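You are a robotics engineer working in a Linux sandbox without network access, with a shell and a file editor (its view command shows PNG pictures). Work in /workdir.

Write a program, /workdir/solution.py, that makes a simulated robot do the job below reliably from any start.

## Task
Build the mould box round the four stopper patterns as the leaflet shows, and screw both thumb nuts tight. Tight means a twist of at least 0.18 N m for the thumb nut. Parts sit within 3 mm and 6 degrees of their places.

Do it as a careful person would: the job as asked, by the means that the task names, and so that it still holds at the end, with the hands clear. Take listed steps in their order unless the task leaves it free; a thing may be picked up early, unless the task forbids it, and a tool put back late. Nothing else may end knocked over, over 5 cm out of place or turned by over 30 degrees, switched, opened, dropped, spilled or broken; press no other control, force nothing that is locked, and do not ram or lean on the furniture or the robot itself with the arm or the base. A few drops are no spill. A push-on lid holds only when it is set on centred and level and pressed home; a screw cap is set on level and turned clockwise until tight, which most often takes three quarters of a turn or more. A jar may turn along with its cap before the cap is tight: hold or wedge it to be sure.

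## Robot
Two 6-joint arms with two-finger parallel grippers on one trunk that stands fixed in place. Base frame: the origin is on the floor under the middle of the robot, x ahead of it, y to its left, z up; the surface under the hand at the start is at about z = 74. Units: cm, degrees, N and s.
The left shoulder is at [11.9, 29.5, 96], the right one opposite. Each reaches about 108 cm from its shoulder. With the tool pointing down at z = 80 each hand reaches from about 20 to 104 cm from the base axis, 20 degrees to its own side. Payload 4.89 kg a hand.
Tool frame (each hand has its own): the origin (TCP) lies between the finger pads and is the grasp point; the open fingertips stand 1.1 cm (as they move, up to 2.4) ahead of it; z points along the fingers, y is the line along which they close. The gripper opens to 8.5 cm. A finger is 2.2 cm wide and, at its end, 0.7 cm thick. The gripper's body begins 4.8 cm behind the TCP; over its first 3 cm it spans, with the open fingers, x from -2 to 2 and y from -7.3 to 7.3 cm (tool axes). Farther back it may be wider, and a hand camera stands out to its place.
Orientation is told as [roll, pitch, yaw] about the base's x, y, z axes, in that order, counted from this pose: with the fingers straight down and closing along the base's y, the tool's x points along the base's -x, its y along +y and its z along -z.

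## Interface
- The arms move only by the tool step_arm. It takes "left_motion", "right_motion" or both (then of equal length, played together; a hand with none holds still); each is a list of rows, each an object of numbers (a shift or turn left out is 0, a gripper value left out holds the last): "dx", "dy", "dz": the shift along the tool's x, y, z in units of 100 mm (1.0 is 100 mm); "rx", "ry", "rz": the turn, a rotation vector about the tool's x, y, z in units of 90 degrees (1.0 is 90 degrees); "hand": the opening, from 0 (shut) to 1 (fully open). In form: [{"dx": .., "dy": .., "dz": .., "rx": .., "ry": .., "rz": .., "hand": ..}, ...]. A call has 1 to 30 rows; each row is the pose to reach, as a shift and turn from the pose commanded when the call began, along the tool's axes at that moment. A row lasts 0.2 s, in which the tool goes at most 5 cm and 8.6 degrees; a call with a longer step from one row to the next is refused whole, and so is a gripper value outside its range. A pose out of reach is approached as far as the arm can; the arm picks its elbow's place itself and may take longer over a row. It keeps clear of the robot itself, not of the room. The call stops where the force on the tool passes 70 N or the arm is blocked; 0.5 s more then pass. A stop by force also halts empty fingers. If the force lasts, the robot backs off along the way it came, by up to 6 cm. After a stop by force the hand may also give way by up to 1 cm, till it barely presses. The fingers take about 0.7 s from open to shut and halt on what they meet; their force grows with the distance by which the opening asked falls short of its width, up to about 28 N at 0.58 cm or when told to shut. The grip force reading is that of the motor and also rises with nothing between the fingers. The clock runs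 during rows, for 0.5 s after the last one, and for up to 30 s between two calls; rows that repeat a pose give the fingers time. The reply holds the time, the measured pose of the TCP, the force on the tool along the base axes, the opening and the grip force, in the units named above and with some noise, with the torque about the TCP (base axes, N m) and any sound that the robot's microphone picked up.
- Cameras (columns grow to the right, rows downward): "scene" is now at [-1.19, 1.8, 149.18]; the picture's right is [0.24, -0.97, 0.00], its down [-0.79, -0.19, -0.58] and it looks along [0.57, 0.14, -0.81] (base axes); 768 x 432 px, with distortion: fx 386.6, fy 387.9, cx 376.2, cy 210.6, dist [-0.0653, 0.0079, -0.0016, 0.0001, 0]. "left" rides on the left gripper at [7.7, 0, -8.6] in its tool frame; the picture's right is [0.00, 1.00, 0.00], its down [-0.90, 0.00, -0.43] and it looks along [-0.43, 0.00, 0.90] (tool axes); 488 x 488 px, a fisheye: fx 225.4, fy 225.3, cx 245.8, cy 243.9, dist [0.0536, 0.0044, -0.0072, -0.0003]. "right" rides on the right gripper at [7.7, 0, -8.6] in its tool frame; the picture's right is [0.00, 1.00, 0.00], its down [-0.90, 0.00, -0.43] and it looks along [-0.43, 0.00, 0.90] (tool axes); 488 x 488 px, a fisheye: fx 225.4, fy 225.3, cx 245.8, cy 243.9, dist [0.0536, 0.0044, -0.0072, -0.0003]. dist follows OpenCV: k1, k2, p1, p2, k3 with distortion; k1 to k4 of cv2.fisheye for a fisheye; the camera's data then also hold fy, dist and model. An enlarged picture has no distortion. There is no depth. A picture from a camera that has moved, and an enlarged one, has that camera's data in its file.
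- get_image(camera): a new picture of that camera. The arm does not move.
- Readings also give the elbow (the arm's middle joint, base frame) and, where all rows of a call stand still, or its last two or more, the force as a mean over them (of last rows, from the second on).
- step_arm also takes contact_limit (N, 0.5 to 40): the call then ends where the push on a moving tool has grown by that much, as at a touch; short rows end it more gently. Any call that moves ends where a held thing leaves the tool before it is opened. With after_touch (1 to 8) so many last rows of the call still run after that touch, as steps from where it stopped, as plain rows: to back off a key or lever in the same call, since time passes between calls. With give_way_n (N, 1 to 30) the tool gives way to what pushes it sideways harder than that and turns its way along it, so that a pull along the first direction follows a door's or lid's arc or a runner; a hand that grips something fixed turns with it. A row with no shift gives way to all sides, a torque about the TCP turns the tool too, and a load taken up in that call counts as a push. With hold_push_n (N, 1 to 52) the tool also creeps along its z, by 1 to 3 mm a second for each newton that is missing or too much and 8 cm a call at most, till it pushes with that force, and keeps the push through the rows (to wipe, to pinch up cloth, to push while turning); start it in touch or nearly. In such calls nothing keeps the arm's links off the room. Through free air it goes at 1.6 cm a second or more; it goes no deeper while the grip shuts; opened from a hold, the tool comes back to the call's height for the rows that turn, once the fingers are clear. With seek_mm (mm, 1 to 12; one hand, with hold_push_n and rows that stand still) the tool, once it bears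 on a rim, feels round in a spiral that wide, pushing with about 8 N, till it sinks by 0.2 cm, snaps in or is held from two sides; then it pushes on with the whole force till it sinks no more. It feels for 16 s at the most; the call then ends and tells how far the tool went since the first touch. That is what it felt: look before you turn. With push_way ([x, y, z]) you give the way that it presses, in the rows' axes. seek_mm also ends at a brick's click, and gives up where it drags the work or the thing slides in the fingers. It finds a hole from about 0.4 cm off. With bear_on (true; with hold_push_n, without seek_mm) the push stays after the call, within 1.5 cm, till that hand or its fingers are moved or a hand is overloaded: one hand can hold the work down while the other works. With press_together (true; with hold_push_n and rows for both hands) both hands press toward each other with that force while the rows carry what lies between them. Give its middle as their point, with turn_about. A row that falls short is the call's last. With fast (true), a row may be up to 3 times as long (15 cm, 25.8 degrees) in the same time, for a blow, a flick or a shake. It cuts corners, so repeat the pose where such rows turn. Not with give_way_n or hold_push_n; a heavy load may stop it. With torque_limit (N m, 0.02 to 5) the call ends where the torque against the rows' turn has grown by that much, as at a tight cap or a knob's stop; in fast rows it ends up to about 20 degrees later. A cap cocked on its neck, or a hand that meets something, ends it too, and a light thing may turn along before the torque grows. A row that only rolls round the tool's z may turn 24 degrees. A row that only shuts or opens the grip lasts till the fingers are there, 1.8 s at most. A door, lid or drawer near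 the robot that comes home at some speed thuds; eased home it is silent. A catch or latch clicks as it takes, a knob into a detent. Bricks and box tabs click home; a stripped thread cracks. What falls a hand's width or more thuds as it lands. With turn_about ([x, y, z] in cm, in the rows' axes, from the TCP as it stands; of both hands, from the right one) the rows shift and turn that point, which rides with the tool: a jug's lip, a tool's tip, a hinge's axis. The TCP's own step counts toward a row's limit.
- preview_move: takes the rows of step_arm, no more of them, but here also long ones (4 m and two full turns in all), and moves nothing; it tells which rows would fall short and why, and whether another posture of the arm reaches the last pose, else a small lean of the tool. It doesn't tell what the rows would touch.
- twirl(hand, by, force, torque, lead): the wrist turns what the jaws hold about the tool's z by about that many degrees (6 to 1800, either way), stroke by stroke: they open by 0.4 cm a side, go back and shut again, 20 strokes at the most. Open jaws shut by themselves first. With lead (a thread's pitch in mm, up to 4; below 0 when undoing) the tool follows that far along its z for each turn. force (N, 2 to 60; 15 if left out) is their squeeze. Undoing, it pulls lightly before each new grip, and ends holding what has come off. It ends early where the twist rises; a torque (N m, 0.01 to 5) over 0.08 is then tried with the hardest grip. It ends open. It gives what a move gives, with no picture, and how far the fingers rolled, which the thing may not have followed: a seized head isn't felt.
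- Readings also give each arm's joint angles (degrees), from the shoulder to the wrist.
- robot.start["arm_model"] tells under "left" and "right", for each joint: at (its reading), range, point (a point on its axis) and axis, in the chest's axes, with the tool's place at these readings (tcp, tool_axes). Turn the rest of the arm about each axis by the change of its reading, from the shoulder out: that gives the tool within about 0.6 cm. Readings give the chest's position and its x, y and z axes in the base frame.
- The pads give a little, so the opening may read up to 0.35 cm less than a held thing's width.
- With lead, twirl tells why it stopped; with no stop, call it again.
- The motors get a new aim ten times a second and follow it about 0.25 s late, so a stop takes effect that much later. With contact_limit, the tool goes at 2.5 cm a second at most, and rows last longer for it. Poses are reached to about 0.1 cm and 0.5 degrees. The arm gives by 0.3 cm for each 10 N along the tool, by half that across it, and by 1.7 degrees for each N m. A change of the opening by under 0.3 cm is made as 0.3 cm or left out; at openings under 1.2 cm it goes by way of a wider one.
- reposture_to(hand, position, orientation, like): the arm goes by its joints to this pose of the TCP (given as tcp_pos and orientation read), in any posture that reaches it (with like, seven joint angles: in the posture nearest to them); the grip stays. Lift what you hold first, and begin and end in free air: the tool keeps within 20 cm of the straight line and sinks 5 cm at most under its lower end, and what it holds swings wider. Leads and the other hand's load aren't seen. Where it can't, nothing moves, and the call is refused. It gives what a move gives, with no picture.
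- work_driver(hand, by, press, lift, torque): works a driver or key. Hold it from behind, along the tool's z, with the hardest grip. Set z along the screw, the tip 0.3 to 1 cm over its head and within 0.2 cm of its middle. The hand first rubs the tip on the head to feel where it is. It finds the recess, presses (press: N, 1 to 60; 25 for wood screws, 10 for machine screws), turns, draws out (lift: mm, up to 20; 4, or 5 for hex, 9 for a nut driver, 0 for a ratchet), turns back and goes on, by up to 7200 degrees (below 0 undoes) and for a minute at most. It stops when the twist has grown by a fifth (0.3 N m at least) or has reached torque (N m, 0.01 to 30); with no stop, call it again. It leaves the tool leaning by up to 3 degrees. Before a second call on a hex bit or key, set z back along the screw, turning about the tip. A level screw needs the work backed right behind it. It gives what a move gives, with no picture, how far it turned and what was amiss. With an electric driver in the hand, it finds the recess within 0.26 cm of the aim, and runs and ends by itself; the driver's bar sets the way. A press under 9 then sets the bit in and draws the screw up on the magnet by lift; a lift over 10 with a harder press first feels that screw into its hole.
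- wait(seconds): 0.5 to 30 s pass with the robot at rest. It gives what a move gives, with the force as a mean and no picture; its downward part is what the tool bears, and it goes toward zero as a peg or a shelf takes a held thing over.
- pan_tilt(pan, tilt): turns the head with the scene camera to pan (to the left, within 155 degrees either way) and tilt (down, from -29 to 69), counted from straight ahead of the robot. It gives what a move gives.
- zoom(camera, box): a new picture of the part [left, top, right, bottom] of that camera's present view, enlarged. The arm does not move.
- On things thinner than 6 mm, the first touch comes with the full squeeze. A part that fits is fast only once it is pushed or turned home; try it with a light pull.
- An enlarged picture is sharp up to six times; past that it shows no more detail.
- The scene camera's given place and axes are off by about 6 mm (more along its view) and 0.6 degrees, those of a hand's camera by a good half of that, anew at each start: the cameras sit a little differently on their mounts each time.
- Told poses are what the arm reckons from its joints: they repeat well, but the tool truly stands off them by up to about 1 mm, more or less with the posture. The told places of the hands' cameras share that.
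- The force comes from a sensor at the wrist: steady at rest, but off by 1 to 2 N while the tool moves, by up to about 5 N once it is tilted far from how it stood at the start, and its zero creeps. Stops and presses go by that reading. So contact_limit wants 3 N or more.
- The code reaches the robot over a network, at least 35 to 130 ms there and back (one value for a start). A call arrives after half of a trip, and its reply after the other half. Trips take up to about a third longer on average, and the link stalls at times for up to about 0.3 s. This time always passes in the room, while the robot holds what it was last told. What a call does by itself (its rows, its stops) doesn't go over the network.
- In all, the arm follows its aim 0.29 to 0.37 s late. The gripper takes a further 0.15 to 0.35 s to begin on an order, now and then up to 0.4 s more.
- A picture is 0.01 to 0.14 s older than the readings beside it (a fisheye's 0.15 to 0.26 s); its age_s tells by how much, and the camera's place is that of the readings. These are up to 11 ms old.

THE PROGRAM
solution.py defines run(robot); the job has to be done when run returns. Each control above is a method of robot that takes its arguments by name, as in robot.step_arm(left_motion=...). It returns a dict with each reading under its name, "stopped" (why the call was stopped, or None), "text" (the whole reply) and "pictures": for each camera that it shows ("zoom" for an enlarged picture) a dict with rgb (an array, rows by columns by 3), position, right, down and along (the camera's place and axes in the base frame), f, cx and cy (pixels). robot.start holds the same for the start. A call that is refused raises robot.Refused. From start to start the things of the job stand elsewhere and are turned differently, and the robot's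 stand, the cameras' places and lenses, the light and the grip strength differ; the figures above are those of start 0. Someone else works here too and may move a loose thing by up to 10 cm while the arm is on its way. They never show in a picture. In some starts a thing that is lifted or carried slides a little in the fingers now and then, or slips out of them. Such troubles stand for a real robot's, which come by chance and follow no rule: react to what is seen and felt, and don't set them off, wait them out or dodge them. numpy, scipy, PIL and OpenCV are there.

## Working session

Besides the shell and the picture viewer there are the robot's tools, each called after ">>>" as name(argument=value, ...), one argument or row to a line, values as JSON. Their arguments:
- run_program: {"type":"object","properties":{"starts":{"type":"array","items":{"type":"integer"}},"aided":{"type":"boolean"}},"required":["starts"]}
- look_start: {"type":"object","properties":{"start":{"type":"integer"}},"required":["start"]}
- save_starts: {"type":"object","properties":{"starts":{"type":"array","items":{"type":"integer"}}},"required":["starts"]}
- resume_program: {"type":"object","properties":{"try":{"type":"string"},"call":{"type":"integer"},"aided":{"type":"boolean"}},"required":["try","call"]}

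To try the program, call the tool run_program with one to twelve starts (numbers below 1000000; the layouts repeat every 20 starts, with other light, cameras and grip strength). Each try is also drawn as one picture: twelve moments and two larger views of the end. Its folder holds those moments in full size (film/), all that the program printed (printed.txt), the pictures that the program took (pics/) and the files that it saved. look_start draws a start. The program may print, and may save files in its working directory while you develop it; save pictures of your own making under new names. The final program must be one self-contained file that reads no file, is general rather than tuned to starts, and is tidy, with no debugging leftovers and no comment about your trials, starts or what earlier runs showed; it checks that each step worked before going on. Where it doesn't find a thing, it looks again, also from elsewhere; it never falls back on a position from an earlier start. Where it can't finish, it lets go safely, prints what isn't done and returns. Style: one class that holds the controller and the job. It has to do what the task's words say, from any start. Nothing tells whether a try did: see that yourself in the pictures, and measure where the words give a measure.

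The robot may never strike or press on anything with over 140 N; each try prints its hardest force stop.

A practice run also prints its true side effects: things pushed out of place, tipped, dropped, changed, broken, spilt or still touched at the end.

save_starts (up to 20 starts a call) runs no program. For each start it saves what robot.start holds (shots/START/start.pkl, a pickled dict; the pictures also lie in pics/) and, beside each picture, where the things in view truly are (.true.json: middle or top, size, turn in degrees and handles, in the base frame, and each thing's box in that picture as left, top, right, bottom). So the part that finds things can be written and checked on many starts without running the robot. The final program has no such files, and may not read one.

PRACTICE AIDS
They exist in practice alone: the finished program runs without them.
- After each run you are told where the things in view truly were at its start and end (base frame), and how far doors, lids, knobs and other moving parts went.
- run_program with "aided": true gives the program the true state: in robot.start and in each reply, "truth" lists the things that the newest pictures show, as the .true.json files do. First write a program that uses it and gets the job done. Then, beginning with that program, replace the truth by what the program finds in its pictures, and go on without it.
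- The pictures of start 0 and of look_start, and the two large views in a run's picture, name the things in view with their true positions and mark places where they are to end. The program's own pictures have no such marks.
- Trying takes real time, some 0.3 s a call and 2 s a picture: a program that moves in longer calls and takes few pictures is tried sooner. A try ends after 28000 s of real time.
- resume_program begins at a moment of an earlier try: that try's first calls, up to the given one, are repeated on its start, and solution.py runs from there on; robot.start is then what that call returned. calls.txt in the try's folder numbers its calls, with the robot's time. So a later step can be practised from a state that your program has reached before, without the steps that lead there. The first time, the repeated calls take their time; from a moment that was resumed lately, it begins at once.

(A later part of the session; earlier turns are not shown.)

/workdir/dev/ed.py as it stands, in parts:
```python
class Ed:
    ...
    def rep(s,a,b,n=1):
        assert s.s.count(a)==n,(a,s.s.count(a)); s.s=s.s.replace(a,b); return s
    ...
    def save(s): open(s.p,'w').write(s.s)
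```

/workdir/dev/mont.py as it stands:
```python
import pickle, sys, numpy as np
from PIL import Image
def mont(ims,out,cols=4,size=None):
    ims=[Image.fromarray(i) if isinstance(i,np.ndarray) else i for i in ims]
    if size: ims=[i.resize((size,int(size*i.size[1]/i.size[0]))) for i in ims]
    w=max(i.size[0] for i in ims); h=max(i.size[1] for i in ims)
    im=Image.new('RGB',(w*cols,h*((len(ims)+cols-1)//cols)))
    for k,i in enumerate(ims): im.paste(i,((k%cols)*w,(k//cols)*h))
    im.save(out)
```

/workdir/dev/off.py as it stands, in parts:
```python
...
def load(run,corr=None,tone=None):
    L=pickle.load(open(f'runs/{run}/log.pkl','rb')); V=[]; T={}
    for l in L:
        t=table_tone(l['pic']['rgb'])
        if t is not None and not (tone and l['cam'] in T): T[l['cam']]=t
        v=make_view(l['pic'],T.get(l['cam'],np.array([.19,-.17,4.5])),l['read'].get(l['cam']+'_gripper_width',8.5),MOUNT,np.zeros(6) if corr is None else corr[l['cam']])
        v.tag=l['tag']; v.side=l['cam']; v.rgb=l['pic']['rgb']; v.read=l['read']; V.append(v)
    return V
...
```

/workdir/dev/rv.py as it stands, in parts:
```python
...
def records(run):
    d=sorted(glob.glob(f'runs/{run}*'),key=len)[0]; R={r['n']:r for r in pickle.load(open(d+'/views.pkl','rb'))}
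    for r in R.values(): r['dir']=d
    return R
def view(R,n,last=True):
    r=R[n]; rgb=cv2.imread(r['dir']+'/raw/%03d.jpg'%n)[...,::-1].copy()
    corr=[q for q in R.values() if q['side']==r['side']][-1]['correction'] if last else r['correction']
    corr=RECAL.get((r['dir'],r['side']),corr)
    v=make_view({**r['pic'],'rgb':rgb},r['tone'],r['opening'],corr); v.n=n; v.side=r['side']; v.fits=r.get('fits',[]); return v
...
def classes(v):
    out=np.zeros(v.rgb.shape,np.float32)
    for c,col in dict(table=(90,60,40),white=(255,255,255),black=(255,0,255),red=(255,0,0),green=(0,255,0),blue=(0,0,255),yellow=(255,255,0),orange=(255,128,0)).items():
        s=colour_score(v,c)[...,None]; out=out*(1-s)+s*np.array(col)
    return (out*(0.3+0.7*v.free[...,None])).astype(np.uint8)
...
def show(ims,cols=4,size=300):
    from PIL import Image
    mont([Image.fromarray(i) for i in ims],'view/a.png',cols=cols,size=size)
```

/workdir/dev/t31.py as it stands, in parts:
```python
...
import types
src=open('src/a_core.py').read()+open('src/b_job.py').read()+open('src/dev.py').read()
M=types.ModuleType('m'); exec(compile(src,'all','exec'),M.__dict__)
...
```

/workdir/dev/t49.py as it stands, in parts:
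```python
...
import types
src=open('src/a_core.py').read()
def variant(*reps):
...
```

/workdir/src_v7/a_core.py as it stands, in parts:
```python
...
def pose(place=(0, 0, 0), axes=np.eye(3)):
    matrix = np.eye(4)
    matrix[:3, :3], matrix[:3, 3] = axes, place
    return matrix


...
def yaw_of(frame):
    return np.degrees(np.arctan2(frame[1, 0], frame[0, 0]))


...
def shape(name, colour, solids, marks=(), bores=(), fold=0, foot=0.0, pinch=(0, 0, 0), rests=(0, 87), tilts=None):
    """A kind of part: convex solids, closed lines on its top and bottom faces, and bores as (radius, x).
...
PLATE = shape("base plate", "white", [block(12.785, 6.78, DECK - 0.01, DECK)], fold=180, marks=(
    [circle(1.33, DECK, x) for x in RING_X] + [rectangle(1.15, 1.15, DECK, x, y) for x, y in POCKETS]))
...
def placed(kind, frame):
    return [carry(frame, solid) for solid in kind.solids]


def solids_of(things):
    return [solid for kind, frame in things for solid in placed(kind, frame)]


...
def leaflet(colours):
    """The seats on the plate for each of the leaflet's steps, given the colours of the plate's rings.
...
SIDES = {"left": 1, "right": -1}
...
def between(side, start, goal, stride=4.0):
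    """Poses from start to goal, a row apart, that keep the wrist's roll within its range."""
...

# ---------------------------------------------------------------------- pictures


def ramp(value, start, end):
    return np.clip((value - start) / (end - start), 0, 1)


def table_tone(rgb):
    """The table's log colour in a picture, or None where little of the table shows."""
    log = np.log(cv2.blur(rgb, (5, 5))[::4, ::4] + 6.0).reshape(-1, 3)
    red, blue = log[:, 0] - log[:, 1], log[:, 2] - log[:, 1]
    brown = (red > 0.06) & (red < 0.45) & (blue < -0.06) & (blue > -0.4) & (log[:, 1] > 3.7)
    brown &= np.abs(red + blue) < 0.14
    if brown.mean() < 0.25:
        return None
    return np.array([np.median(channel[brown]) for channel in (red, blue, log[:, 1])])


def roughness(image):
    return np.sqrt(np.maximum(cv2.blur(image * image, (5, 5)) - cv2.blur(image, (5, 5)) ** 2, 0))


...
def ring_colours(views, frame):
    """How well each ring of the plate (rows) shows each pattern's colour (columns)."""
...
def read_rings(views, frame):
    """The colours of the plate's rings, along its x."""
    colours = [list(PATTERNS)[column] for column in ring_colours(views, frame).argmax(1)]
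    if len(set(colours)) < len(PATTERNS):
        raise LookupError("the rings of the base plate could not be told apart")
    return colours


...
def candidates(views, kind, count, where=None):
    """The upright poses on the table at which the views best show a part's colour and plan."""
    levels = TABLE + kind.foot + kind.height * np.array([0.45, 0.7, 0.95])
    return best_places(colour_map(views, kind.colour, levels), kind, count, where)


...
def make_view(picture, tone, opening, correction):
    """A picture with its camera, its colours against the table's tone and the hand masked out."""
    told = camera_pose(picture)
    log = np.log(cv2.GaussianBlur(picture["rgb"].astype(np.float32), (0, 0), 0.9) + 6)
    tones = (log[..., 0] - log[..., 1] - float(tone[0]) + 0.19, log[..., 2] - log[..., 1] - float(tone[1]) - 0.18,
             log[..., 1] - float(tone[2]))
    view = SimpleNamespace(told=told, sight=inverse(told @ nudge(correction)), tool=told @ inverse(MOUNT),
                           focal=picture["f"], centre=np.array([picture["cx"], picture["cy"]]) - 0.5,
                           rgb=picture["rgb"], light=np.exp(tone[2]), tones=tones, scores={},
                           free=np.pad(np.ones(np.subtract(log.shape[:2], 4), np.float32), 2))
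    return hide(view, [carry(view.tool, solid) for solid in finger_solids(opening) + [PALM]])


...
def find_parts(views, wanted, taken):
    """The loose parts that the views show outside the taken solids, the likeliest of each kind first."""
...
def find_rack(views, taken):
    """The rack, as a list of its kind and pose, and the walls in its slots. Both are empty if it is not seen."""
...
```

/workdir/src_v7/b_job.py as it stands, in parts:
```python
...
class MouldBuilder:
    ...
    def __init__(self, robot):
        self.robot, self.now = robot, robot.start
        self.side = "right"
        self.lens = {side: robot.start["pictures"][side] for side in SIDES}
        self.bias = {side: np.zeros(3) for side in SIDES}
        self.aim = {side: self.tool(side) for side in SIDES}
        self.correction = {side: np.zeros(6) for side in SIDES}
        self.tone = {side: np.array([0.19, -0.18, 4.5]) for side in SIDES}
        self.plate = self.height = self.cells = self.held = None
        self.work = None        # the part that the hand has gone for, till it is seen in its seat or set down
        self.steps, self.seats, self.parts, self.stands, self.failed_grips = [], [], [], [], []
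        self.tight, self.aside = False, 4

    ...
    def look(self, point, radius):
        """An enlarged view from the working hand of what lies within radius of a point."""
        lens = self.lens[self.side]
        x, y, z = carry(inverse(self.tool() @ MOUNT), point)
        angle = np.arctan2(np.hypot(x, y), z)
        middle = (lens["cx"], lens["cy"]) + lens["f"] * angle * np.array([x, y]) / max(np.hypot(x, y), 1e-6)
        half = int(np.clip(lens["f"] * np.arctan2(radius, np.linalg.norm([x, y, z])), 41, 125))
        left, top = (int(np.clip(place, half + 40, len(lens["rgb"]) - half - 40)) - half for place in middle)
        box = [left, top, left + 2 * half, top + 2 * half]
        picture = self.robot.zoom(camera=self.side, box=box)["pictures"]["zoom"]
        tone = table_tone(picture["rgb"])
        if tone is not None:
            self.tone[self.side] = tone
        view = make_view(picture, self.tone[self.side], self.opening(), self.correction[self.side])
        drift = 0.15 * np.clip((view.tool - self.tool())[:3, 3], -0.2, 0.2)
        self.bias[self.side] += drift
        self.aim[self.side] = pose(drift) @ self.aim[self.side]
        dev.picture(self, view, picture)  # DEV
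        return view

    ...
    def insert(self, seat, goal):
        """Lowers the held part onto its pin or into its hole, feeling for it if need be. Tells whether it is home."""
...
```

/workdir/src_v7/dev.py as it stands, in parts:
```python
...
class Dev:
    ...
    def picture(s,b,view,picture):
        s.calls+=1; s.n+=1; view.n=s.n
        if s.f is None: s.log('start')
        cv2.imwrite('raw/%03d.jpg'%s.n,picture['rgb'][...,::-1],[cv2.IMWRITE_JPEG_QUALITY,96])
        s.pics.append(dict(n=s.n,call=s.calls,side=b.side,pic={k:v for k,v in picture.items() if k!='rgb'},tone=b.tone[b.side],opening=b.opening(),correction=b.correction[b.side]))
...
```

```bash
cd /workdir; ls shots | tr '\n' ' '; python - <<'E'
import glob,pickle,numpy as np
for d in sorted(glob.glob('runs/01[4-9]_*')+glob.glob('runs/02*')):
    try: R=pickle.load(open(d+'/views.pkl','rb'))
    except Exception: continue
    s=d[5:]
    if not any(k in d for k in ('014','019','022','016')): continue
    out=''
    for side in ('left','right'):
        T=np.array([r['tone'] for r in R if r['side']==side])
        if len(T): out+=' | %s med %s sd %s L %.2f-%.2f'%(side[0],np.round(np.median(T[:12],0),2),np.round(T[:,:2].std(0),3),T[:,2].min(),T[:,2].max())
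    print(s,out)
E
```

```text
0 1 10 100 11 12 1201 13 14 15 16 17 18 19 2 3 4 424244 5 5000 5001 5002 5003 5004 5005 5006 5007 5008 5009 5010 5011 5012 5013 5014 5015 5016 5017 5018 5019 55502 6 7 7005 8 9 999983 014_start0  | l med [ 0.19 -0.19  4.44] sd [0.01  0.017] L 4.03-4.74 | r med [ 0.19 -0.2   4.52] sd [0.009 0.013] L 4.17-4.65
014_start1  | l med [ 0.33 -0.25  4.74] sd [0.026 0.029] L 4.29-4.90 | r med [ 0.23 -0.19  4.78] sd [0.009 0.014] L 4.20-4.96
014_start10  | l med [ 0.2  -0.21  4.52] sd [0.015 0.027] L 4.06-4.65 | r med [ 0.18 -0.21  4.62] sd [0.01  0.017] L 3.89-4.76
014_start15  | l med [ 0.18 -0.12  4.57] sd [0.009 0.024] L 4.14-4.76 | r med [ 0.2  -0.15  4.58] sd [0.01  0.016] L 4.22-4.83
014_start16  | l med [ 0.15 -0.14  4.67] sd [0.01 0.02] L 4.20-4.89 | r med [ 0.15 -0.14  4.69] sd [0.011 0.017] L 4.03-4.91
014_start17  | l med [ 0.17 -0.18  4.38] sd [0.011 0.022] L 3.91-4.69 | r med [ 0.2  -0.2   4.54] sd [0.009 0.016] L 4.16-4.70
014_start2  | l med [ 0.22 -0.22  4.48] sd [0.011 0.018] L 4.11-4.66 | r med [ 0.22 -0.23  4.59] sd [0.009 0.014] L 3.89-4.76
014_start3  | l med [ 0.16 -0.19  4.56] sd [0.009 0.014] L 4.01-4.82 | r med [ 0.19 -0.21  4.76] sd [0.009 0.016] L 3.93-4.92
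014_start4  | l med [ 0.22 -0.21  4.47] sd [0.011 0.021] L 3.89-4.74 | r med [ 0.28 -0.24  4.6 ] sd [0.01  0.019] L 4.16-4.76
014_start5  | l med [ 0.19 -0.19  4.49] sd [0.009 0.017] L 4.03-4.68 | r med [ 0.22 -0.2   4.6 ] sd [0.01  0.015] L 4.03-4.84
014_start7  | l med [ 0.14 -0.1   4.62] sd [0.004 0.007] L 4.44-4.78 | r med [ 0.2  -0.14  4.7 ] sd [0.011 0.02 ] L 4.09-4.80
014_start9  | l med [ 0.2  -0.15  4.71] sd [0.011 0.016] L 4.06-4.89 | r med [ 0.21 -0.15  4.7 ] sd [0.011 0.021] L 4.16-4.83
016_start40  | l med [ 0.21 -0.22  4.43] sd [0.011 0.018] L 4.06-4.74 | r med [ 0.2  -0.23  4.49] sd [0.009 0.015] L 4.22-4.74
016_start41  | l med [ 0.16 -0.14  4.59] sd [0.012 0.028] L 4.09-4.99 | r med [ 0.17 -0.15  4.55] sd [0.009 0.017] L 4.03-4.74
016_start44  | l med [ 0.24 -0.24  4.55] sd [0.007 0.012] L 4.25-4.76 | r med [ 0.24 -0.24  4.8 ] sd [0.013 0.018] L 4.20-4.96
016_start46  | l med [ 0.18 -0.15  4.66] sd [0.01 0.02] L 4.23-4.96 | r med [ 0.18 -0.18  4.73] sd [0.007 0.013] L 4.32-4.84
016_start47  | l med [ 0.19 -0.16  4.57] sd [0.009 0.017] L 4.17-4.86 | r med [ 0.21 -0.17  4.69] sd [0.01  0.017] L 4.08-4.84
016_start50  | l med [ 0.23 -0.19  4.58] sd [0.011 0.021] L 4.09-4.80 | r med [ 0.21 -0.19  4.66] sd [0.011 0.018] L 3.95-4.84
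016_start52  | l med [ 0.17 -0.17  4.58] sd [0.01  0.017] L 4.14-4.86 | r med [ 0.23 -0.2   4.52] sd [0.009 0.02 ] L 4.06-4.62
016_start54  | l med [ 0.17 -0.16  4.71] sd [0.012 0.025] L 4.13-5.15 | r med [ 0.16 -0.17  4.64] sd [0.011 0.019] L 4.09-4.77
016_start55  | l med [ 0.25 -0.24  4.48] sd [0.025 0.029] L 4.14-4.75 | r med [ 0.22 -0.23  4.56] sd [0.011 0.018] L 4.06-4.76
016_start56  | l med [ 0.2  -0.18  4.56] sd [0.006 0.014] L 4.39-4.69 | r med [ 0.16 -0.15  4.66] sd [0.011 0.016] L 4.04-4.80
016_start57  | l med [ 0.16 -0.17  4.45] sd [0.011 0.019] L 3.93-4.77 | r med [ 0.17 -0.18  4.53] sd [0.01  0.017] L 4.16-4.66
016_start59  | l med [ 0.15 -0.16  4.57] sd [0.011 0.019] L 4.03-4.85 | r med [ 0.22 -0.2   4.62] sd [0.011 0.018] L 4.16-4.78
019_start2000  | l med [ 0.24 -0.24  4.44] sd [0.01  0.017] L 4.04-4.60 | r med [ 0.25 -0.25  4.53] sd [0.042 0.043] L 4.20-4.64
019_start2001  | l med [ 0.17 -0.17  4.74] sd [0.011 0.02 ] L 4.17-4.91 | r med [ 0.2  -0.18  4.74] sd [0.012 0.021] L 4.16-4.93
019_start2002  | l med [ 0.19 -0.19  4.51] sd [0.008 0.015] L 3.97-4.68 | r med [ 0.15 -0.16  4.62] sd [0.008 0.013] L 4.11-4.73
019_start2003  | l med [ 0.15 -0.14  4.56] sd [0.009 0.02 ] L 3.95-4.71 | r med [ 0.15 -0.13  4.51] sd [0.006 0.011] L 4.22-4.56
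019_start2004  | l med [ 0.15 -0.12  4.55] sd [0.008 0.02 ] L 4.03-4.77 | r med [ 0.17 -0.15  4.64] sd [0.007 0.015] L 4.26-4.75
019_start2005  | l med [ 0.23 -0.24  4.62] sd [0.009 0.016] L 4.23-4.84 | r med [ 0.23 -0.26  4.71] sd [0.009 0.013] L 4.20-4.88
019_start2006  | l med [ 0.2  -0.16  4.52] sd [0.008 0.013] L 4.09-4.84 | r med [ 0.17 -0.15  4.64] sd [0.005 0.01 ] L 4.29-4.89
019_start2007  | l med [ 0.19 -0.18  4.51] sd [0.009 0.018] L 4.09-4.66 | r med [ 0.19 -0.17  4.64] sd [0.008 0.015] L 4.17-4.74
019_start2008  | l med [ 0.22 -0.2   4.68] sd [0.009 0.019] L 4.25-4.98 | r med [ 0.28 -0.25  4.47] sd [0.022 0.027] L 3.99-4.54
019_start2009  | l med [ 0.2  -0.18  4.53] sd [0.009 0.017] L 4.11-4.71 | r med [ 0.19 -0.19  4.54] sd [0.007 0.013] L 4.11-4.64
019_start2010  | l med [ 0.22 -0.2   4.6 ] sd [0.012 0.023] L 4.17-4.77 | r med [ 0.17 -0.16  4.73] sd [0.009 0.015] L 3.93-4.84
019_start2011  | l med [ 0.18 -0.17  4.63] sd [0.01  0.019] L 4.04-4.81 | r med [ 0.21 -0.21  4.64] sd [0.009 0.014] L 4.11-4.72
020_start2014  | l med [ 0.2  -0.17  4.52] sd [0.01 0.02] L 3.91-4.74 | r med [ 0.18 -0.18  4.54] sd [0.009 0.017] L 4.06-4.75
020_start2016  | l med [ 0.18 -0.15  4.62] sd [0.006 0.01 ] L 4.19-4.84 | r med [ 0.18 -0.16  4.66] sd [0.009 0.016] L 4.19-4.79
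020_start2019  | l med [ 0.26 -0.23  4.44] sd [0.012 0.02 ] L 4.01-4.71 | r med [ 0.22 -0.23  4.62] sd [0.009 0.015] L 4.06-4.79
021_start2016  | l med [ 0.18 -0.15  4.62] sd [0.006 0.012] L 4.48-4.68 | r med [ 0.18 -0.16  4.66] sd [0.009 0.016] L 4.08-4.75
022_start3012  | l med [ 0.24 -0.23  4.4 ] sd [0.01  0.017] L 4.01-4.61 | r med [ 0.23 -0.2   4.54] sd [0.01  0.015] L 4.01-4.65
022_start3013  | l med [ 0.18 -0.16  4.56] sd [0.01  0.022] L 4.04-4.77 | r med [ 0.15 -0.16  4.59] sd [0.01  0.018] L 4.06-4.75
022_start3014  | l med [ 0.21 -0.18  4.55] sd [0.011 0.021] L 3.91-4.74 | r med [ 0.16 -0.16  4.71] sd [0.009 0.018] L 4.11-4.84
022_start3015  | l med [ 0.23 -0.19  4.59] sd [0.01  0.017] L 4.19-4.78 | r med [ 0.19 -0.16  4.67] sd [0.01  0.015] L 4.26-4.74
022_start3016  | l med [ 0.1  -0.1   4.61] sd [0.006 0.013] L 4.51-4.74 | r med [ 0.19 -0.18  4.5 ] sd [0. 0.] L 4.50-4.50
022_start3017  | l med [ 0.16 -0.16  4.68] sd [0.012 0.021] L 4.17-4.96 | r med [ 0.17 -0.18  4.71] sd [0.009 0.015] L 4.25-4.81
022_start3018  | l med [ 0.2  -0.18  4.57] sd [0.01  0.018] L 4.08-4.76 | r med [ 0.17 -0.19  4.61] sd [0.009 0.016] L 4.09-4.70
022_start3019  | l med [ 0.22 -0.17  4.39] sd [0.01  0.017] L 3.95-4.67 | r med [ 0.16 -0.17  4.56] sd [0.008 0.015] L 4.25-4.71
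022_start3020  | l med [ 0.17 -0.19  4.47] sd [0.01  0.015] L 4.13-4.65 | r med [ 0.18 -0.2   4.57] sd [0.009 0.014] L 4.25-4.65
022_start3021  | l med [ 0.25 -0.21  4.54] sd [0.01  0.021] L 4.03-4.73 | r med [ 0.28 -0.26  4.53] sd [0.031 0.031] L 4.06-4.62
022_start3022  | l med [ 0.21 -0.24  4.49] sd [0.009 0.016] L 4.01-4.67 | r med [ 0.19 -0.2   4.69] sd [0.007 0.012] L 4.19-4.79
022_start3023  | l med [ 0.1  -0.12  4.59] sd [0.008 0.016] L 3.95-4.71 | r med [ 0.19 -0.17  4.7 ] sd [0.008 0.015] L 4.22-4.84
```

```bash
cd /workdir && ls runs/022_start3016/ runs/022_start3016/pics | head -20; cat runs/022_start3016/pics/000_left.json | head -40; python - <<'E'
import glob,pickle,numpy as np
P=[]
for d in sorted(glob.glob('shots/*')):
    s=pickle.load(open(d+'/start.pkl','rb')); P.append(np.r_[s['left_tcp_pos'],s['left_orientation'],s['right_tcp_pos'],s['right_orientation']])
P=np.array(P); print(P.min(0)); print(P.max(0)); print(s['pictures']['left'].keys())
E
```

```text
runs/022_start3016/:
calls.txt
film
film.png
log.txt
ov
pics
printed.txt
raw
solution.py
views.pkl

runs/022_start3016/pics:
000_left.json
000_left.png
000_right.json
000_right.png
000_scene.json
000_scene.png
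005_zoom.json
{"position": [48.14, 30.33, 113.09], "right": [0.0008, 1.0, 0.0005], "down": [0.902, -0.001, 0.4316], "along": [0.4316, 0.0001, -0.902], "f": 225.4, "cx": 245.8, "cy": 243.9, "fy": 225.3, "dist": [0.0536, 0.0044, -0.0072, -0.0003], "model": "fisheye", "age_s": 0.247}[ 4.5840e+01  1.2070e+01  1.0132e+02 -2.0000e-01 -2.0000e-01 -1.0000e-01
  4.7330e+01 -4.3370e+01  1.0159e+02 -1.0000e-01 -1.0000e-01 -1.0000e-01]
[ 6.8760e+01  5.3250e+01  1.1220e+02  1.0000e-01  1.0000e-01  3.0000e-01
  7.0230e+01 -8.2000e-01  1.1233e+02  1.0000e-01  1.0000e-01  1.0000e-01]
dict_keys(['position', 'right', 'down', 'along', 'f', 'cx', 'cy', 'fy', 'dist', 'model', 'age_s', 'rgb'])
```

```bash
cd /workdir && cat > dev/t55.py <<'E'
from rv import *
def logs(rgb):
    log = np.log(cv2.blur(rgb, (5, 5))[::4, ::4] + 6.0).reshape(-1, 3)
    return np.c_[log[:,0]-log[:,1],log[:,2]-log[:,1],log[:,1]]
def tt(rgb,usual):
    t=logs(rgb); red,blue=(t[:,:2]-usual[:2]).T
    brown=(red>-.13)&(red<.26)&(blue<.12)&(blue>-.22)&(abs(red+blue)<.14)&(t[:,2]>3.7)
    return (np.median(t[brown],0) if brown.mean()>.25 else None),brown.mean()
rows=[]
for d in sorted(glob.glob('runs/01[4-9]_*')+glob.glob('runs/022*')):
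    try: R=pickle.load(open(d+'/views.pkl','rb'))
    except Exception: continue
    for side in SIDES:
        rgb=cv2.imread(f'{d}/pics/000_{side}.png')[...,::-1].copy()
        mid=rgb[100:280,130:360]
        u0=np.median(logs(mid),0); u1,sh=tt(mid,u0)
        S=[tt(cv2.imread(d+'/raw/%03d.jpg'%r['n'])[...,::-1].copy(),u1)[0] for r in R[:24] if r['side']==side]
        m=np.median([s for s in S if s is not None],0)
        rows.append(np.r_[u0-m,u1-m,sh]); 
        if abs(u0-m)[:2].max()>.035 or sh<.6: print(d,side,u0,u1,m,round(sh,2))
rows=np.array(rows); print(len(rows)); np.set_printoptions(precision=3); print(rows.mean(0),rows.std(0),rows.min(0),rows.max(0),sep='\n')
U=[]
for d in sorted(glob.glob('shots/*')):
    s=pickle.load(open(d+'/start.pkl','rb'))
    for side in SIDES:
        mid=s['pictures'][side]['rgb'][100:280,130:360]; u0=np.median(logs(mid),0); u1,sh=tt(mid,u0); U.append(np.r_[u0,u1-u0,sh])
U=np.array(U); print(U.mean(0),U.std(0),U.min(0),U.max(0),sep='\n')
E
python dev/t55.py
```

```text
112
[-0.009  0.011  0.132 -0.006  0.006  0.113  0.873]
[0.006 0.007 0.084 0.005 0.007 0.081 0.058]
[-0.026 -0.011 -0.07  -0.018 -0.013 -0.06   0.697]
[0.008 0.028 0.361 0.007 0.018 0.361 0.967]
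[ 0.188 -0.174  4.692  0.004 -0.005 -0.024  0.858]
[0.033 0.037 0.12  0.004 0.004 0.028 0.063]
[ 0.121 -0.251  4.357 -0.001 -0.018 -0.129  0.713]
[ 0.323 -0.07   4.956  0.017  0.001  0.01   0.961]
```

```bash
cd /workdir && python - <<'E'
import sys; sys.path.insert(0,'dev')
from ed import Ed
e=Ed('src/a_core.py')
e.between("def table_tone(rgb):","def roughness(image):",'''def tones_of(rgb):
    """The logs of a picture's red over its green, of its blue over its green, and of its green."""
    red, green, blue = np.moveaxis(np.log(np.float32(rgb) + 6), 2, 0)
    return np.array([red - green, blue - green, green])


def usual_tone(rgb):
    """The table's tone under a camera's colour cast, from a picture that looks down on it past the fingers."""
    size = len(rgb)
    return np.median(tones_of(cv2.blur(rgb, (5, 5))[size // 5:4 * size // 7, size // 4:3 * size // 4]), axis=(1, 2))


def table_tone(rgb, usual):
    """The table's tone in a picture, or None where little of the table shows."""
    tones = tones_of(cv2.blur(rgb, (5, 5))[::4, ::4])
    red, blue = tones[0] - usual[0], tones[1] - usual[1]
    brown = (np.abs(red - 0.07) < 0.19) & (np.abs(blue + 0.06) < 0.17) & (np.abs(red + blue) < 0.14) & (tones[2] > 3.7)
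    return np.median(tones[:, brown], axis=1) if brown.mean() > 0.25 else None


''')
e.rep('''    log = np.log(cv2.GaussianBlur(picture["rgb"].astype(np.float32), (0, 0), 0.9) + 6)
    tones = (log[..., 0] - log[..., 1] - float(tone[0]) + 0.19, log[..., 2] - log[..., 1] - float(tone[1]) - 0.18,
             log[..., 1] - float(tone[2]))
''','''    tones = tones_of(cv2.GaussianBlur(np.float32(picture["rgb"]), (0, 0), 0.9))
    tones += np.float32(BROWN - tone)[:, None, None]
''')
e.rep("np.subtract(log.shape[:2], 4)","np.subtract(tones.shape[1:], 4)")
e.rep('''# ---------------------------------------------------------------------- pictures

''','''# ---------------------------------------------------------------------- pictures

BROWN = np.array([0.19, -0.18, 0.0])    # the tone that the table is given in every view

''')
e.save()
e=Ed('src/b_job.py')
e.rep("        self.tone = {side: np.array([0.19, -0.18, 4.5]) for side in SIDES}\n","""        self.usual_tone = {side: usual_tone(self.lens[side]["rgb"]) for side in SIDES}
        self.tone = dict(self.usual_tone)
""")
e.rep('tone = table_tone(picture["rgb"])','tone = table_tone(picture["rgb"], self.usual_tone[self.side])')
e.save()
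E
grep -n "BROWN" -B3 -A3 src/a_core.py | head -30
cat > dev/t56.py <<'E'
from rv import *
run=sys.argv[1]; R=records(run); d=R[1]['dir']; U={s:usual_tone(cv2.imread(f'{d}/pics/000_{s}.png')[...,::-1].copy()) for s in SIDES}; print(U)
for n in range(1,25):
    R[n]['tone']=table_tone(cv2.imread(d+'/raw/%03d.jpg'%n)[...,::-1].copy(),U[R[n]['side']])
V=[view(R,n) for n in range(1,25)]; print([np.round(R[n]['tone'],2) for n in (1,9,13,21)], V[0].tones.dtype)
found=candidates(V,PLATE,4)
for f in found: print(f[:2,3],yaw_of(f),ring_colours(V,f).max(0)); 
plate=found[0]; rack,walls=find_rack(V,placed(PLATE,plate)); print(len(walls))
steps=leaflet(read_rings(V,plate)); wanted=Counter(s.kind.name for s in sum(steps,[]))
for p in find_parts(V,wanted,solids_of([(PLATE,plate)]+rack)): print(p.kind.name,p.pose[:2,3],round(p.quality,2))
ims=[]
for n in (9,10,11,21,22,23): ims+= [V[n-1].rgb, classes(V[n-1])]
show(ims,4,400)
E
python dev/t56.py 022_start3016
```

```text
565-
566-# ---------------------------------------------------------------------- pictures
567-
568:BROWN = np.array([0.19, -0.18, 0.0])    # the tone that the table is given in every view
569-
570-
571-def ramp(value, start, end):
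--
1098-    """A picture with its camera, its colours against the table's tone and the hand masked out."""
1099-    told = camera_pose(picture)
1100-    tones = tones_of(cv2.GaussianBlur(np.float32(picture["rgb"]), (0, 0), 0.9))
1101:    tones += np.float32(BROWN - tone)[:, None, None]
1102-    view = SimpleNamespace(told=told, sight=inverse(told @ nudge(correction)), tool=told @ inverse(MOUNT),
1103-                           focal=picture["f"], centre=np.array([picture["cx"], picture["cy"]]) - 0.5,
1104-                           rgb=picture["rgb"], light=np.exp(tone[2]), tones=tones, scores={},
{'left': array([ 0.08, -0.08,  4.74], dtype=float32), 'right': array([ 0.03, -0.07,  4.86], dtype=float32)}
[array([ 0.09, -0.09,  4.74], dtype=float32), array([ 0.1 , -0.1 ,  4.69], dtype=float32), array([ 0.04, -0.09,  4.7 ], dtype=float32), array([ 0.04, -0.08,  4.61], dtype=float32)] float32
[64.8  6.9] 5.0 [0.57 0.48 0.76 0.7 ]
[ 27.3 -49.2] 92.5 [0. 0. 0. 0.]
[ 97.5 -66. ] 89.99999999999999 [0. 0. 0. 0.]
[ 27.3 -63.3] 87.5 [0. 0. 0. 0.]
4
clamp bar [82.63 -9.45] 0.91
funnel [ 71.85 -31.33] 0.9
ball pattern [60.   -6.72] 0.88
faceted pattern [ 57.71 -15.8 ] 0.88
pointed pattern [ 63.88 -22.34] 0.78
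drum pattern [ 52.66 -28.08] 0.8
thumb nut [ 72.19 -10.07] 0.85
thumb nut [ 68.54 -42.05] 0.83
corner post [77.1  45.44] 0.83
corner post [93.44 34.1 ] 0.83
corner post [54.6 20.7] 0.8
corner post [64.62 24.53] 0.65
locating dome [ 87.6  -32.81] 0.66
locating dome [ 88.92 -24.74] 0.65
locating dome [ 88.1  -19.51] 0.63
locating dome [ 76.44 -19.2 ] 0.61
```

View /workdir/view/a.png

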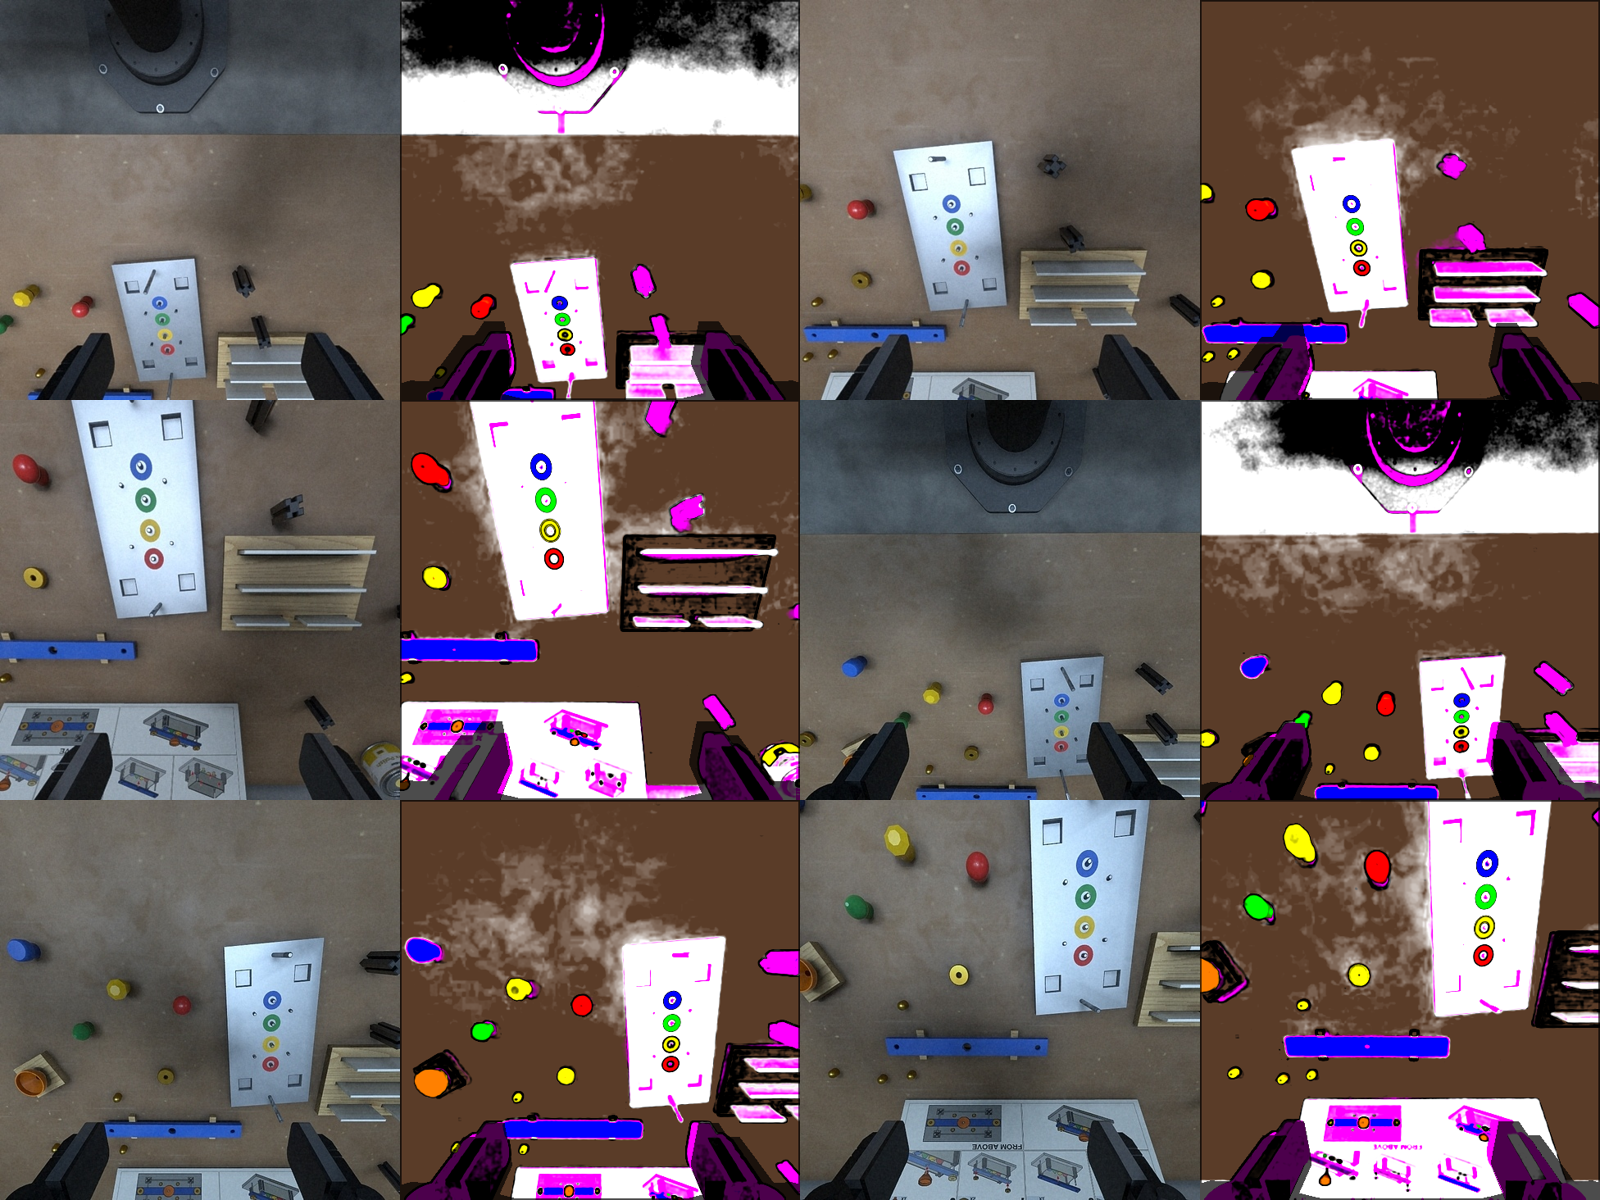

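```bash
cd /workdir && for s in 3021 3022; do grep -E "TROUBLE|END|located|^plan.*(False|ROUGH|DRAG)$|^plan.*(ROUGH|DRAG)" runs/022_start$s/log.txt | cut -c1-190; echo; done; grep -B3 "is not where" runs/022_start30{12,14,17,19,21,22,23}/log.txt | grep -E "fit|TROUB" | cut -c10-200
```

```text
TROUBLE LookupError('the long wall slipped out of the fingers')
located long wall [142, 143, 144, 145] [64.59,33.59,77.52] tilt 0.00 yaw 114.81 scores 0.89 0.80 0.70
located long wall [146, 147, 148, 149] [64.59,33.58,77.42] tilt 180.00 yaw 114.81 scores 0.89 0.57 0.45
TROUBLE LookupError('the short wall slipped out of the fingers')
located short wall [179, 180, 181, 182] [63.62,31.52,76.06] tilt 90.00 yaw -74.77 scores 1.05 0.52 0.49
located short wall [183, 184, 185, 186] [63.62,31.53,75.92] tilt 88.74 yaw 105.33 scores 0.81 0.32 0.31
plan short wall left [63.62,31.53,75.92] pitch 0 slant 0 edge True steps 1 room 0.26 cost 32.12 direct False
TROUBLE LookupError('the short wall is not where it was')
located short wall [203, 204, 205, 206] [51.43,2.74,74.23] tilt 90.00 yaw 149.93 scores 1.04 0.43 0.40
located short wall [207, 208, 209, 210] [51.43,2.75,74.28] tilt 90.70 yaw -30.12 scores 0.95 0.30 0.16
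plan thumb nut right [79.98,-30.01,74.69] pitch -0.00 slant 0 edge False steps 0 room 1.77 cost 6.75 direct False
END filled 20 calls 761 real 2614.09 sim 1789.80

TROUBLE LookupError('the locating dome is not where it was')
located locating dome [75, 76, 77, 78] [56.63,-33.42,74.89] tilt 0.00 yaw 4.02 scores 1.05 0.10 0.05
located locating dome [79, 80, 81, 82] [56.65,-33.43,74.92] tilt 0.00 yaw 8.86 scores 1.05
TROUBLE LookupError('the locating dome slipped out of the fingers')
located locating dome [94, 95, 96, 97] [61.28,-14.58,74.71] tilt 87.21 yaw 173.65 scores 0.98 0.18 0.17
located locating dome [98, 99, 100, 101] [61.25,-14.58,74.7] tilt 88.95 yaw 179.33 scores 0.90
plan locating dome right [97.53,-24.26,74.88] pitch -0.00 slant 15 edge False steps 0 room 1.05 cost 10.77 direct False
plan locating dome right [61.25,-14.58,74.7] pitch 0 slant 0 edge False steps 0 room 1.74 cost 1.03 direct False ROUGH w 1.77 open 2.97 shift 0 base 1.00 z [0.,0.02,-1.] y [0.01,1.,0.02]
plan locating dome right [59.02,-21.03,74.68] pitch 90.00 slant -45 edge False steps 0 room 2.53 cost 10.53 direct False
TROUBLE LookupError('the corner post slipped out of the fingers')
located corner post [143, 144, 145, 146] [50.89,5.98,76.82] tilt 90.00 yaw 162.81 scores 1.04 0.36 0.35
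located corner post [147, 148, 149, 150] [50.86,6.,76.83] tilt 90.00 yaw 162.99 scores 1.01 0.36 0.33
plan corner post left [50.86,6.,76.83] pitch 0 slant 0 edge False steps 0 room 0.45 cost 2.17 direct False ROUGH w 7.00 open 8.20 shift 0 base 1.00 z [0.,0.,-1.] y [0.29,0.96,0.]
plan corner post left [97.67,27.82,77.5] pitch -0.00 slant 15 edge False steps 0 room 3.09 cost 9.39 direct False
plan corner post left [44.08,24.02,75.] pitch 90.00 slant -45 edge False steps 0 room 1.95 cost 10.64 direct False
TROUBLE LookupError('the long wall slipped out of the fingers')
located long wall [198, 199, 200, 201] [62.51,31.85,77.73] tilt 52.49 yaw 78.24 scores 0.86 0.67 0.50
located long wall [202, 203, 204, 205] [62.49,31.85,77.68] tilt 52.72 yaw 78.30 scores 0.97 0.53 0.38
plan short wall left [65.69,36.66,77.5] pitch 0 slant 0 edge False steps 0 room 0.36 cost 4.91 direct False ROUGH w 0.41 open 1.61 shift 0 base 3.43 z [0.05,0.25,-0.97] y [-0.98,0.2,0.]
TROUBLE LookupError('the short wall is not where it was')
located short wall [215, 216, 217, 218] [65.9,36.65,77.48] tilt 8.71 yaw 78.45 scores 0.97 0.68 0.51
located short wall [219, 220, 221, 222] [65.86,36.64,77.44] tilt 170.47 yaw -101.69 scores 0.83 0.42 0.39
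plan short wall left [65.86,36.64,77.44] pitch 0 slant 0 edge False steps 0 room 0.24 cost 4.90 direct False ROUGH w 0.41 open 1.61 shift 0 base 2.43 z [-0.16,0.03,-0.99] y [-0.97,0.2,0.17]
TROUBLE LookupError('the short wall is not where it was')
located short wall [229, 230, 231, 232] [44.08,27.07,74.24] tilt 90.00 yaw 0.52 scores 1.05 0.53 0.51
located short wall [233, 234, 235, 236] [44.1,27.07,74.3] tilt 88.58 yaw -179.54 scores 0.79 0.42 0.36
plan long wall left [62.49,31.85,77.68] pitch 0 slant 0 edge False steps 0 room 1.38 cost 7.33 direct False DRAG [-14.98,-0.86,0.]
TROUBLE LookupError('the long wall is not where it was')
located long wall [250, 251, 252, 253] [61.41,32.31,76.13] tilt 90.00 yaw 80.29 scores 1.04 0.52 0.50
located long wall [254, 255, 256, 257] [61.4,32.31,76.07] tilt 89.11 yaw -99.68 scores 0.91 0.41 0.36
END filled 20 calls 914 real 2786.20 sim 2191.00

start3014/log.txt-  fit part #41 drum pattern [47.38,-20.08,74.] yaw 0.00 d [-0.02,0.02,0.] [-0.,0.,0.] q 0.93 sup 1.00
start3014/log.txt-  fit part #42 drum pattern [47.41,-19.88,74.] yaw 0.00 d [0.02,0.2,0.] [-0.,-0.,0.] q 0.00 sup 0.18
start3014/log.txt:TROUBLE LookupError('the drum pattern is not where it was')
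start3019/log.txt-  fit part #57 pointed pattern [52.83,-10.64,74.] yaw -0.00 d [0.04,-0.02,-0.] [0.,-0.,-0.] q 0.84 sup 0.86
start3019/log.txt-  fit part #58 pointed pattern [52.84,-10.7,74.] yaw -0.00 d [0.01,-0.06,-0.] [-0.,-0.,0.] q 0.00 sup 0.31
start3019/log.txt:TROUBLE LookupError('the pointed pattern is not where it was')
start3021/log.txt-  fit part #202 short wall [49.2,0.79,74.] yaw 149.88 d [1.15,-0.25,0.] [-0.67,0.,-0.16] q 0.10 sup 0.37
start3021/log.txt:TROUBLE LookupError('the short wall is not where it was')
start3022/log.txt-  fit part #73 locating dome [59.61,-28.35,74.] yaw -0.00 d [0.07,0.06,-0.] [0.,-0.,-0.] q 0.87 sup 1.00
start3022/log.txt-  fit part #74 locating dome [59.69,-28.32,74.] yaw -0.00 d [0.07,0.04,0.] [0.,0.,-0.] q 0.00 sup 0.56
start3022/log.txt:TROUBLE LookupError('the locating dome is not where it was')
start3022/log.txt-  fit part #214 short wall [66.41,36.89,74.5] yaw 78.37 d [0.37,-0.66,0.] [0.09,0.,0.08] q 0.20 sup 0.46
start3022/log.txt:TROUBLE LookupError('the short wall is not where it was')
start3022/log.txt-  fit part #228 short wall [43.06,29.87,74.] yaw -179.54 d [0.97,0.08,0.] [0.37,-0.,0.49] q 0.07 sup 0.38
start3022/log.txt:TROUBLE LookupError('the short wall is not where it was')
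start3022/log.txt-  fit part #249 long wall [60.62,32.44,75.85] yaw 82.43 d [0.23,-0.27,0.34] [-0.06,3.29,2.5] q -0.16 sup 0.23
start3022/log.txt:TROUBLE LookupError('the long wall is not where it was')
```

>>> save_starts(
  starts=[5020,5021,5022,5023,5024,5025,5026,5027,5028,5029,5030,5031,5032,5033,5034,5035,5036,5037,5038,5039],
)

```text
shots/5020: start.pkl, pics/000_scene.true.json, pics/000_right.true.json, pics/000_left.true.json
shots/5021: start.pkl, pics/000_scene.true.json, pics/000_right.true.json, pics/000_left.true.json
shots/5022: start.pkl, pics/000_scene.true.json, pics/000_right.true.json, pics/000_left.true.json
shots/5023: start.pkl, pics/000_scene.true.json, pics/000_right.true.json, pics/000_left.true.json
shots/5024: start.pkl, pics/000_scene.true.json, pics/000_right.true.json, pics/000_left.true.json
shots/5025: start.pkl, pics/000_scene.true.json, pics/000_right.true.json, pics/000_left.true.json
shots/5026: start.pkl, pics/000_scene.true.json, pics/000_right.true.json, pics/000_left.true.json
shots/5027: start.pkl, pics/000_scene.true.json, pics/000_right.true.json, pics/000_left.true.json
shots/5028: start.pkl, pics/000_scene.true.json, pics/000_right.true.json, pics/000_left.true.json
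shots/5029: start.pkl, pics/000_scene.true.json, pics/000_right.true.json, pics/000_left.true.json
shots/5030: start.pkl, pics/000_scene.true.json, pics/000_right.true.json, pics/000_left.true.json
shots/5031: start.pkl, pics/000_scene.true.json, pics/000_right.true.json, pics/000_left.true.json
shots/5032: start.pkl, pics/000_scene.true.json, pics/000_right.true.json, pics/000_left.true.json
shots/5033: start.pkl, pics/000_scene.true.json, pics/000_right.true.json, pics/000_left.true.json
shots/5034: start.pkl, pics/000_scene.true.json, pics/000_right.true.json, pics/000_left.true.json
shots/5035: start.pkl, pics/000_scene.true.json, pics/000_right.true.json, pics/000_left.true.json
shots/5036: start.pkl, pics/000_scene.true.json, pics/000_right.true.json, pics/000_left.true.json
shots/5037: start.pkl, pics/000_scene.true.json, pics/000_right.true.json, pics/000_left.true.json
shots/5038: start.pkl, pics/000_scene.true.json, pics/000_right.true.json, pics/000_left.true.json
shots/5039: start.pkl, pics/000_scene.true.json, pics/000_right.true.json, pics/000_left.true.json
```

>>> save_starts(
  starts=[5040,5041,5042,5043,5044,5045,5046,5047,5048,5049,5050,5051,5052,5053,5054,5055,5056,5057,5058,5059],
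)

```text
shots/5040: start.pkl, pics/000_scene.true.json, pics/000_right.true.json, pics/000_left.true.json
shots/5041: start.pkl, pics/000_scene.true.json, pics/000_right.true.json, pics/000_left.true.json
shots/5042: start.pkl, pics/000_scene.true.json, pics/000_right.true.json, pics/000_left.true.json
shots/5043: start.pkl, pics/000_scene.true.json, pics/000_right.true.json, pics/000_left.true.json
shots/5044: start.pkl, pics/000_scene.true.json, pics/000_right.true.json, pics/000_left.true.json
shots/5045: start.pkl, pics/000_scene.true.json, pics/000_right.true.json, pics/000_left.true.json
shots/5046: start.pkl, pics/000_scene.true.json, pics/000_right.true.json, pics/000_left.true.json
shots/5047: start.pkl, pics/000_scene.true.json, pics/000_right.true.json, pics/000_left.true.json
shots/5048: start.pkl, pics/000_scene.true.json, pics/000_right.true.json, pics/000_left.true.json
shots/5049: start.pkl, pics/000_scene.true.json, pics/000_right.true.json, pics/000_left.true.json
shots/5050: start.pkl, pics/000_scene.true.json, pics/000_right.true.json, pics/000_left.true.json
shots/5051: start.pkl, pics/000_scene.true.json, pics/000_right.true.json, pics/000_left.true.json
shots/5052: start.pkl, pics/000_scene.true.json, pics/000_right.true.json, pics/000_left.true.json
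shots/5053: start.pkl, pics/000_scene.true.json, pics/000_right.true.json, pics/000_left.true.json
shots/5054: start.pkl, pics/000_scene.true.json, pics/000_right.true.json, pics/000_left.true.json
shots/5055: start.pkl, pics/000_scene.true.json, pics/000_right.true.json, pics/000_left.true.json
shots/5056: start.pkl, pics/000_scene.true.json, pics/000_right.true.json, pics/000_left.true.json
shots/5057: start.pkl, pics/000_scene.true.json, pics/000_right.true.json, pics/000_left.true.json
shots/5058: start.pkl, pics/000_scene.true.json, pics/000_right.true.json, pics/000_left.true.json
shots/5059: start.pkl, pics/000_scene.true.json, pics/000_right.true.json, pics/000_left.true.json
```

>>> save_starts(
  starts=[5060,5061,5062,5063,5064,5065,5066,5067,5068,5069,5070,5071,5072,5073,5074,5075,5076,5077,5078,5079],
)

```text
shots/5060: start.pkl, pics/000_scene.true.json, pics/000_right.true.json, pics/000_left.true.json
shots/5061: start.pkl, pics/000_scene.true.json, pics/000_right.true.json, pics/000_left.true.json
shots/5062: start.pkl, pics/000_scene.true.json, pics/000_right.true.json, pics/000_left.true.json
shots/5063: start.pkl, pics/000_scene.true.json, pics/000_right.true.json, pics/000_left.true.json
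shots/5064: start.pkl, pics/000_scene.true.json, pics/000_right.true.json, pics/000_left.true.json
shots/5065: start.pkl, pics/000_scene.true.json, pics/000_right.true.json, pics/000_left.true.json
shots/5066: start.pkl, pics/000_scene.true.json, pics/000_right.true.json, pics/000_left.true.json
shots/5067: start.pkl, pics/000_scene.true.json, pics/000_right.true.json, pics/000_left.true.json
shots/5068: start.pkl, pics/000_scene.true.json, pics/000_right.true.json, pics/000_left.true.json
shots/5069: start.pkl, pics/000_scene.true.json, pics/000_right.true.json, pics/000_left.true.json
shots/5070: start.pkl, pics/000_scene.true.json, pics/000_right.true.json, pics/000_left.true.json
shots/5071: start.pkl, pics/000_scene.true.json, pics/000_right.true.json, pics/000_left.true.json
shots/5072: start.pkl, pics/000_scene.true.json, pics/000_right.true.json, pics/000_left.true.json
shots/5073: start.pkl, pics/000_scene.true.json, pics/000_right.true.json, pics/000_left.true.json
shots/5074: start.pkl, pics/000_scene.true.json, pics/000_right.true.json, pics/000_left.true.json
shots/5075: start.pkl, pics/000_scene.true.json, pics/000_right.true.json, pics/000_left.true.json
shots/5076: start.pkl, pics/000_scene.true.json, pics/000_right.true.json, pics/000_left.true.json
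shots/5077: start.pkl, pics/000_scene.true.json, pics/000_right.true.json, pics/000_left.true.json
shots/5078: start.pkl, pics/000_scene.true.json, pics/000_right.true.json, pics/000_left.true.json
shots/5079: start.pkl, pics/000_scene.true.json, pics/000_right.true.json, pics/000_left.true.json
```

>>> save_starts(
  starts=[5080,5081,5082,5083,5084,5085,5086,5087,5088,5089,5090,5091,5092,5093,5094,5095,5096,5097,5098,5099],
)

```text
shots/5080: start.pkl, pics/000_scene.true.json, pics/000_right.true.json, pics/000_left.true.json
shots/5081: start.pkl, pics/000_scene.true.json, pics/000_right.true.json, pics/000_left.true.json
shots/5082: start.pkl, pics/000_scene.true.json, pics/000_right.true.json, pics/000_left.true.json
shots/5083: start.pkl, pics/000_scene.true.json, pics/000_right.true.json, pics/000_left.true.json
shots/5084: start.pkl, pics/000_scene.true.json, pics/000_right.true.json, pics/000_left.true.json
shots/5085: start.pkl, pics/000_scene.true.json, pics/000_right.true.json, pics/000_left.true.json
shots/5086: start.pkl, pics/000_scene.true.json, pics/000_right.true.json, pics/000_left.true.json
shots/5087: start.pkl, pics/000_scene.true.json, pics/000_right.true.json, pics/000_left.true.json
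shots/5088: start.pkl, pics/000_scene.true.json, pics/000_right.true.json, pics/000_left.true.json
shots/5089: start.pkl, pics/000_scene.true.json, pics/000_right.true.json, pics/000_left.true.json
shots/5090: start.pkl, pics/000_scene.true.json, pics/000_right.true.json, pics/000_left.true.json
shots/5091: start.pkl, pics/000_scene.true.json, pics/000_right.true.json, pics/000_left.true.json
shots/5092: start.pkl, pics/000_scene.true.json, pics/000_right.true.json, pics/000_left.true.json
shots/5093: start.pkl, pics/000_scene.true.json, pics/000_right.true.json, pics/000_left.true.json
shots/5094: start.pkl, pics/000_scene.true.json, pics/000_right.true.json, pics/000_left.true.json
shots/5095: start.pkl, pics/000_scene.true.json, pics/000_right.true.json, pics/000_left.true.json
shots/5096: start.pkl, pics/000_scene.true.json, pics/000_right.true.json, pics/000_left.true.json
shots/5097: start.pkl, pics/000_scene.true.json, pics/000_right.true.json, pics/000_left.true.json
shots/5098: start.pkl, pics/000_scene.true.json, pics/000_right.true.json, pics/000_left.true.json
shots/5099: start.pkl, pics/000_scene.true.json, pics/000_right.true.json, pics/000_left.true.json
```

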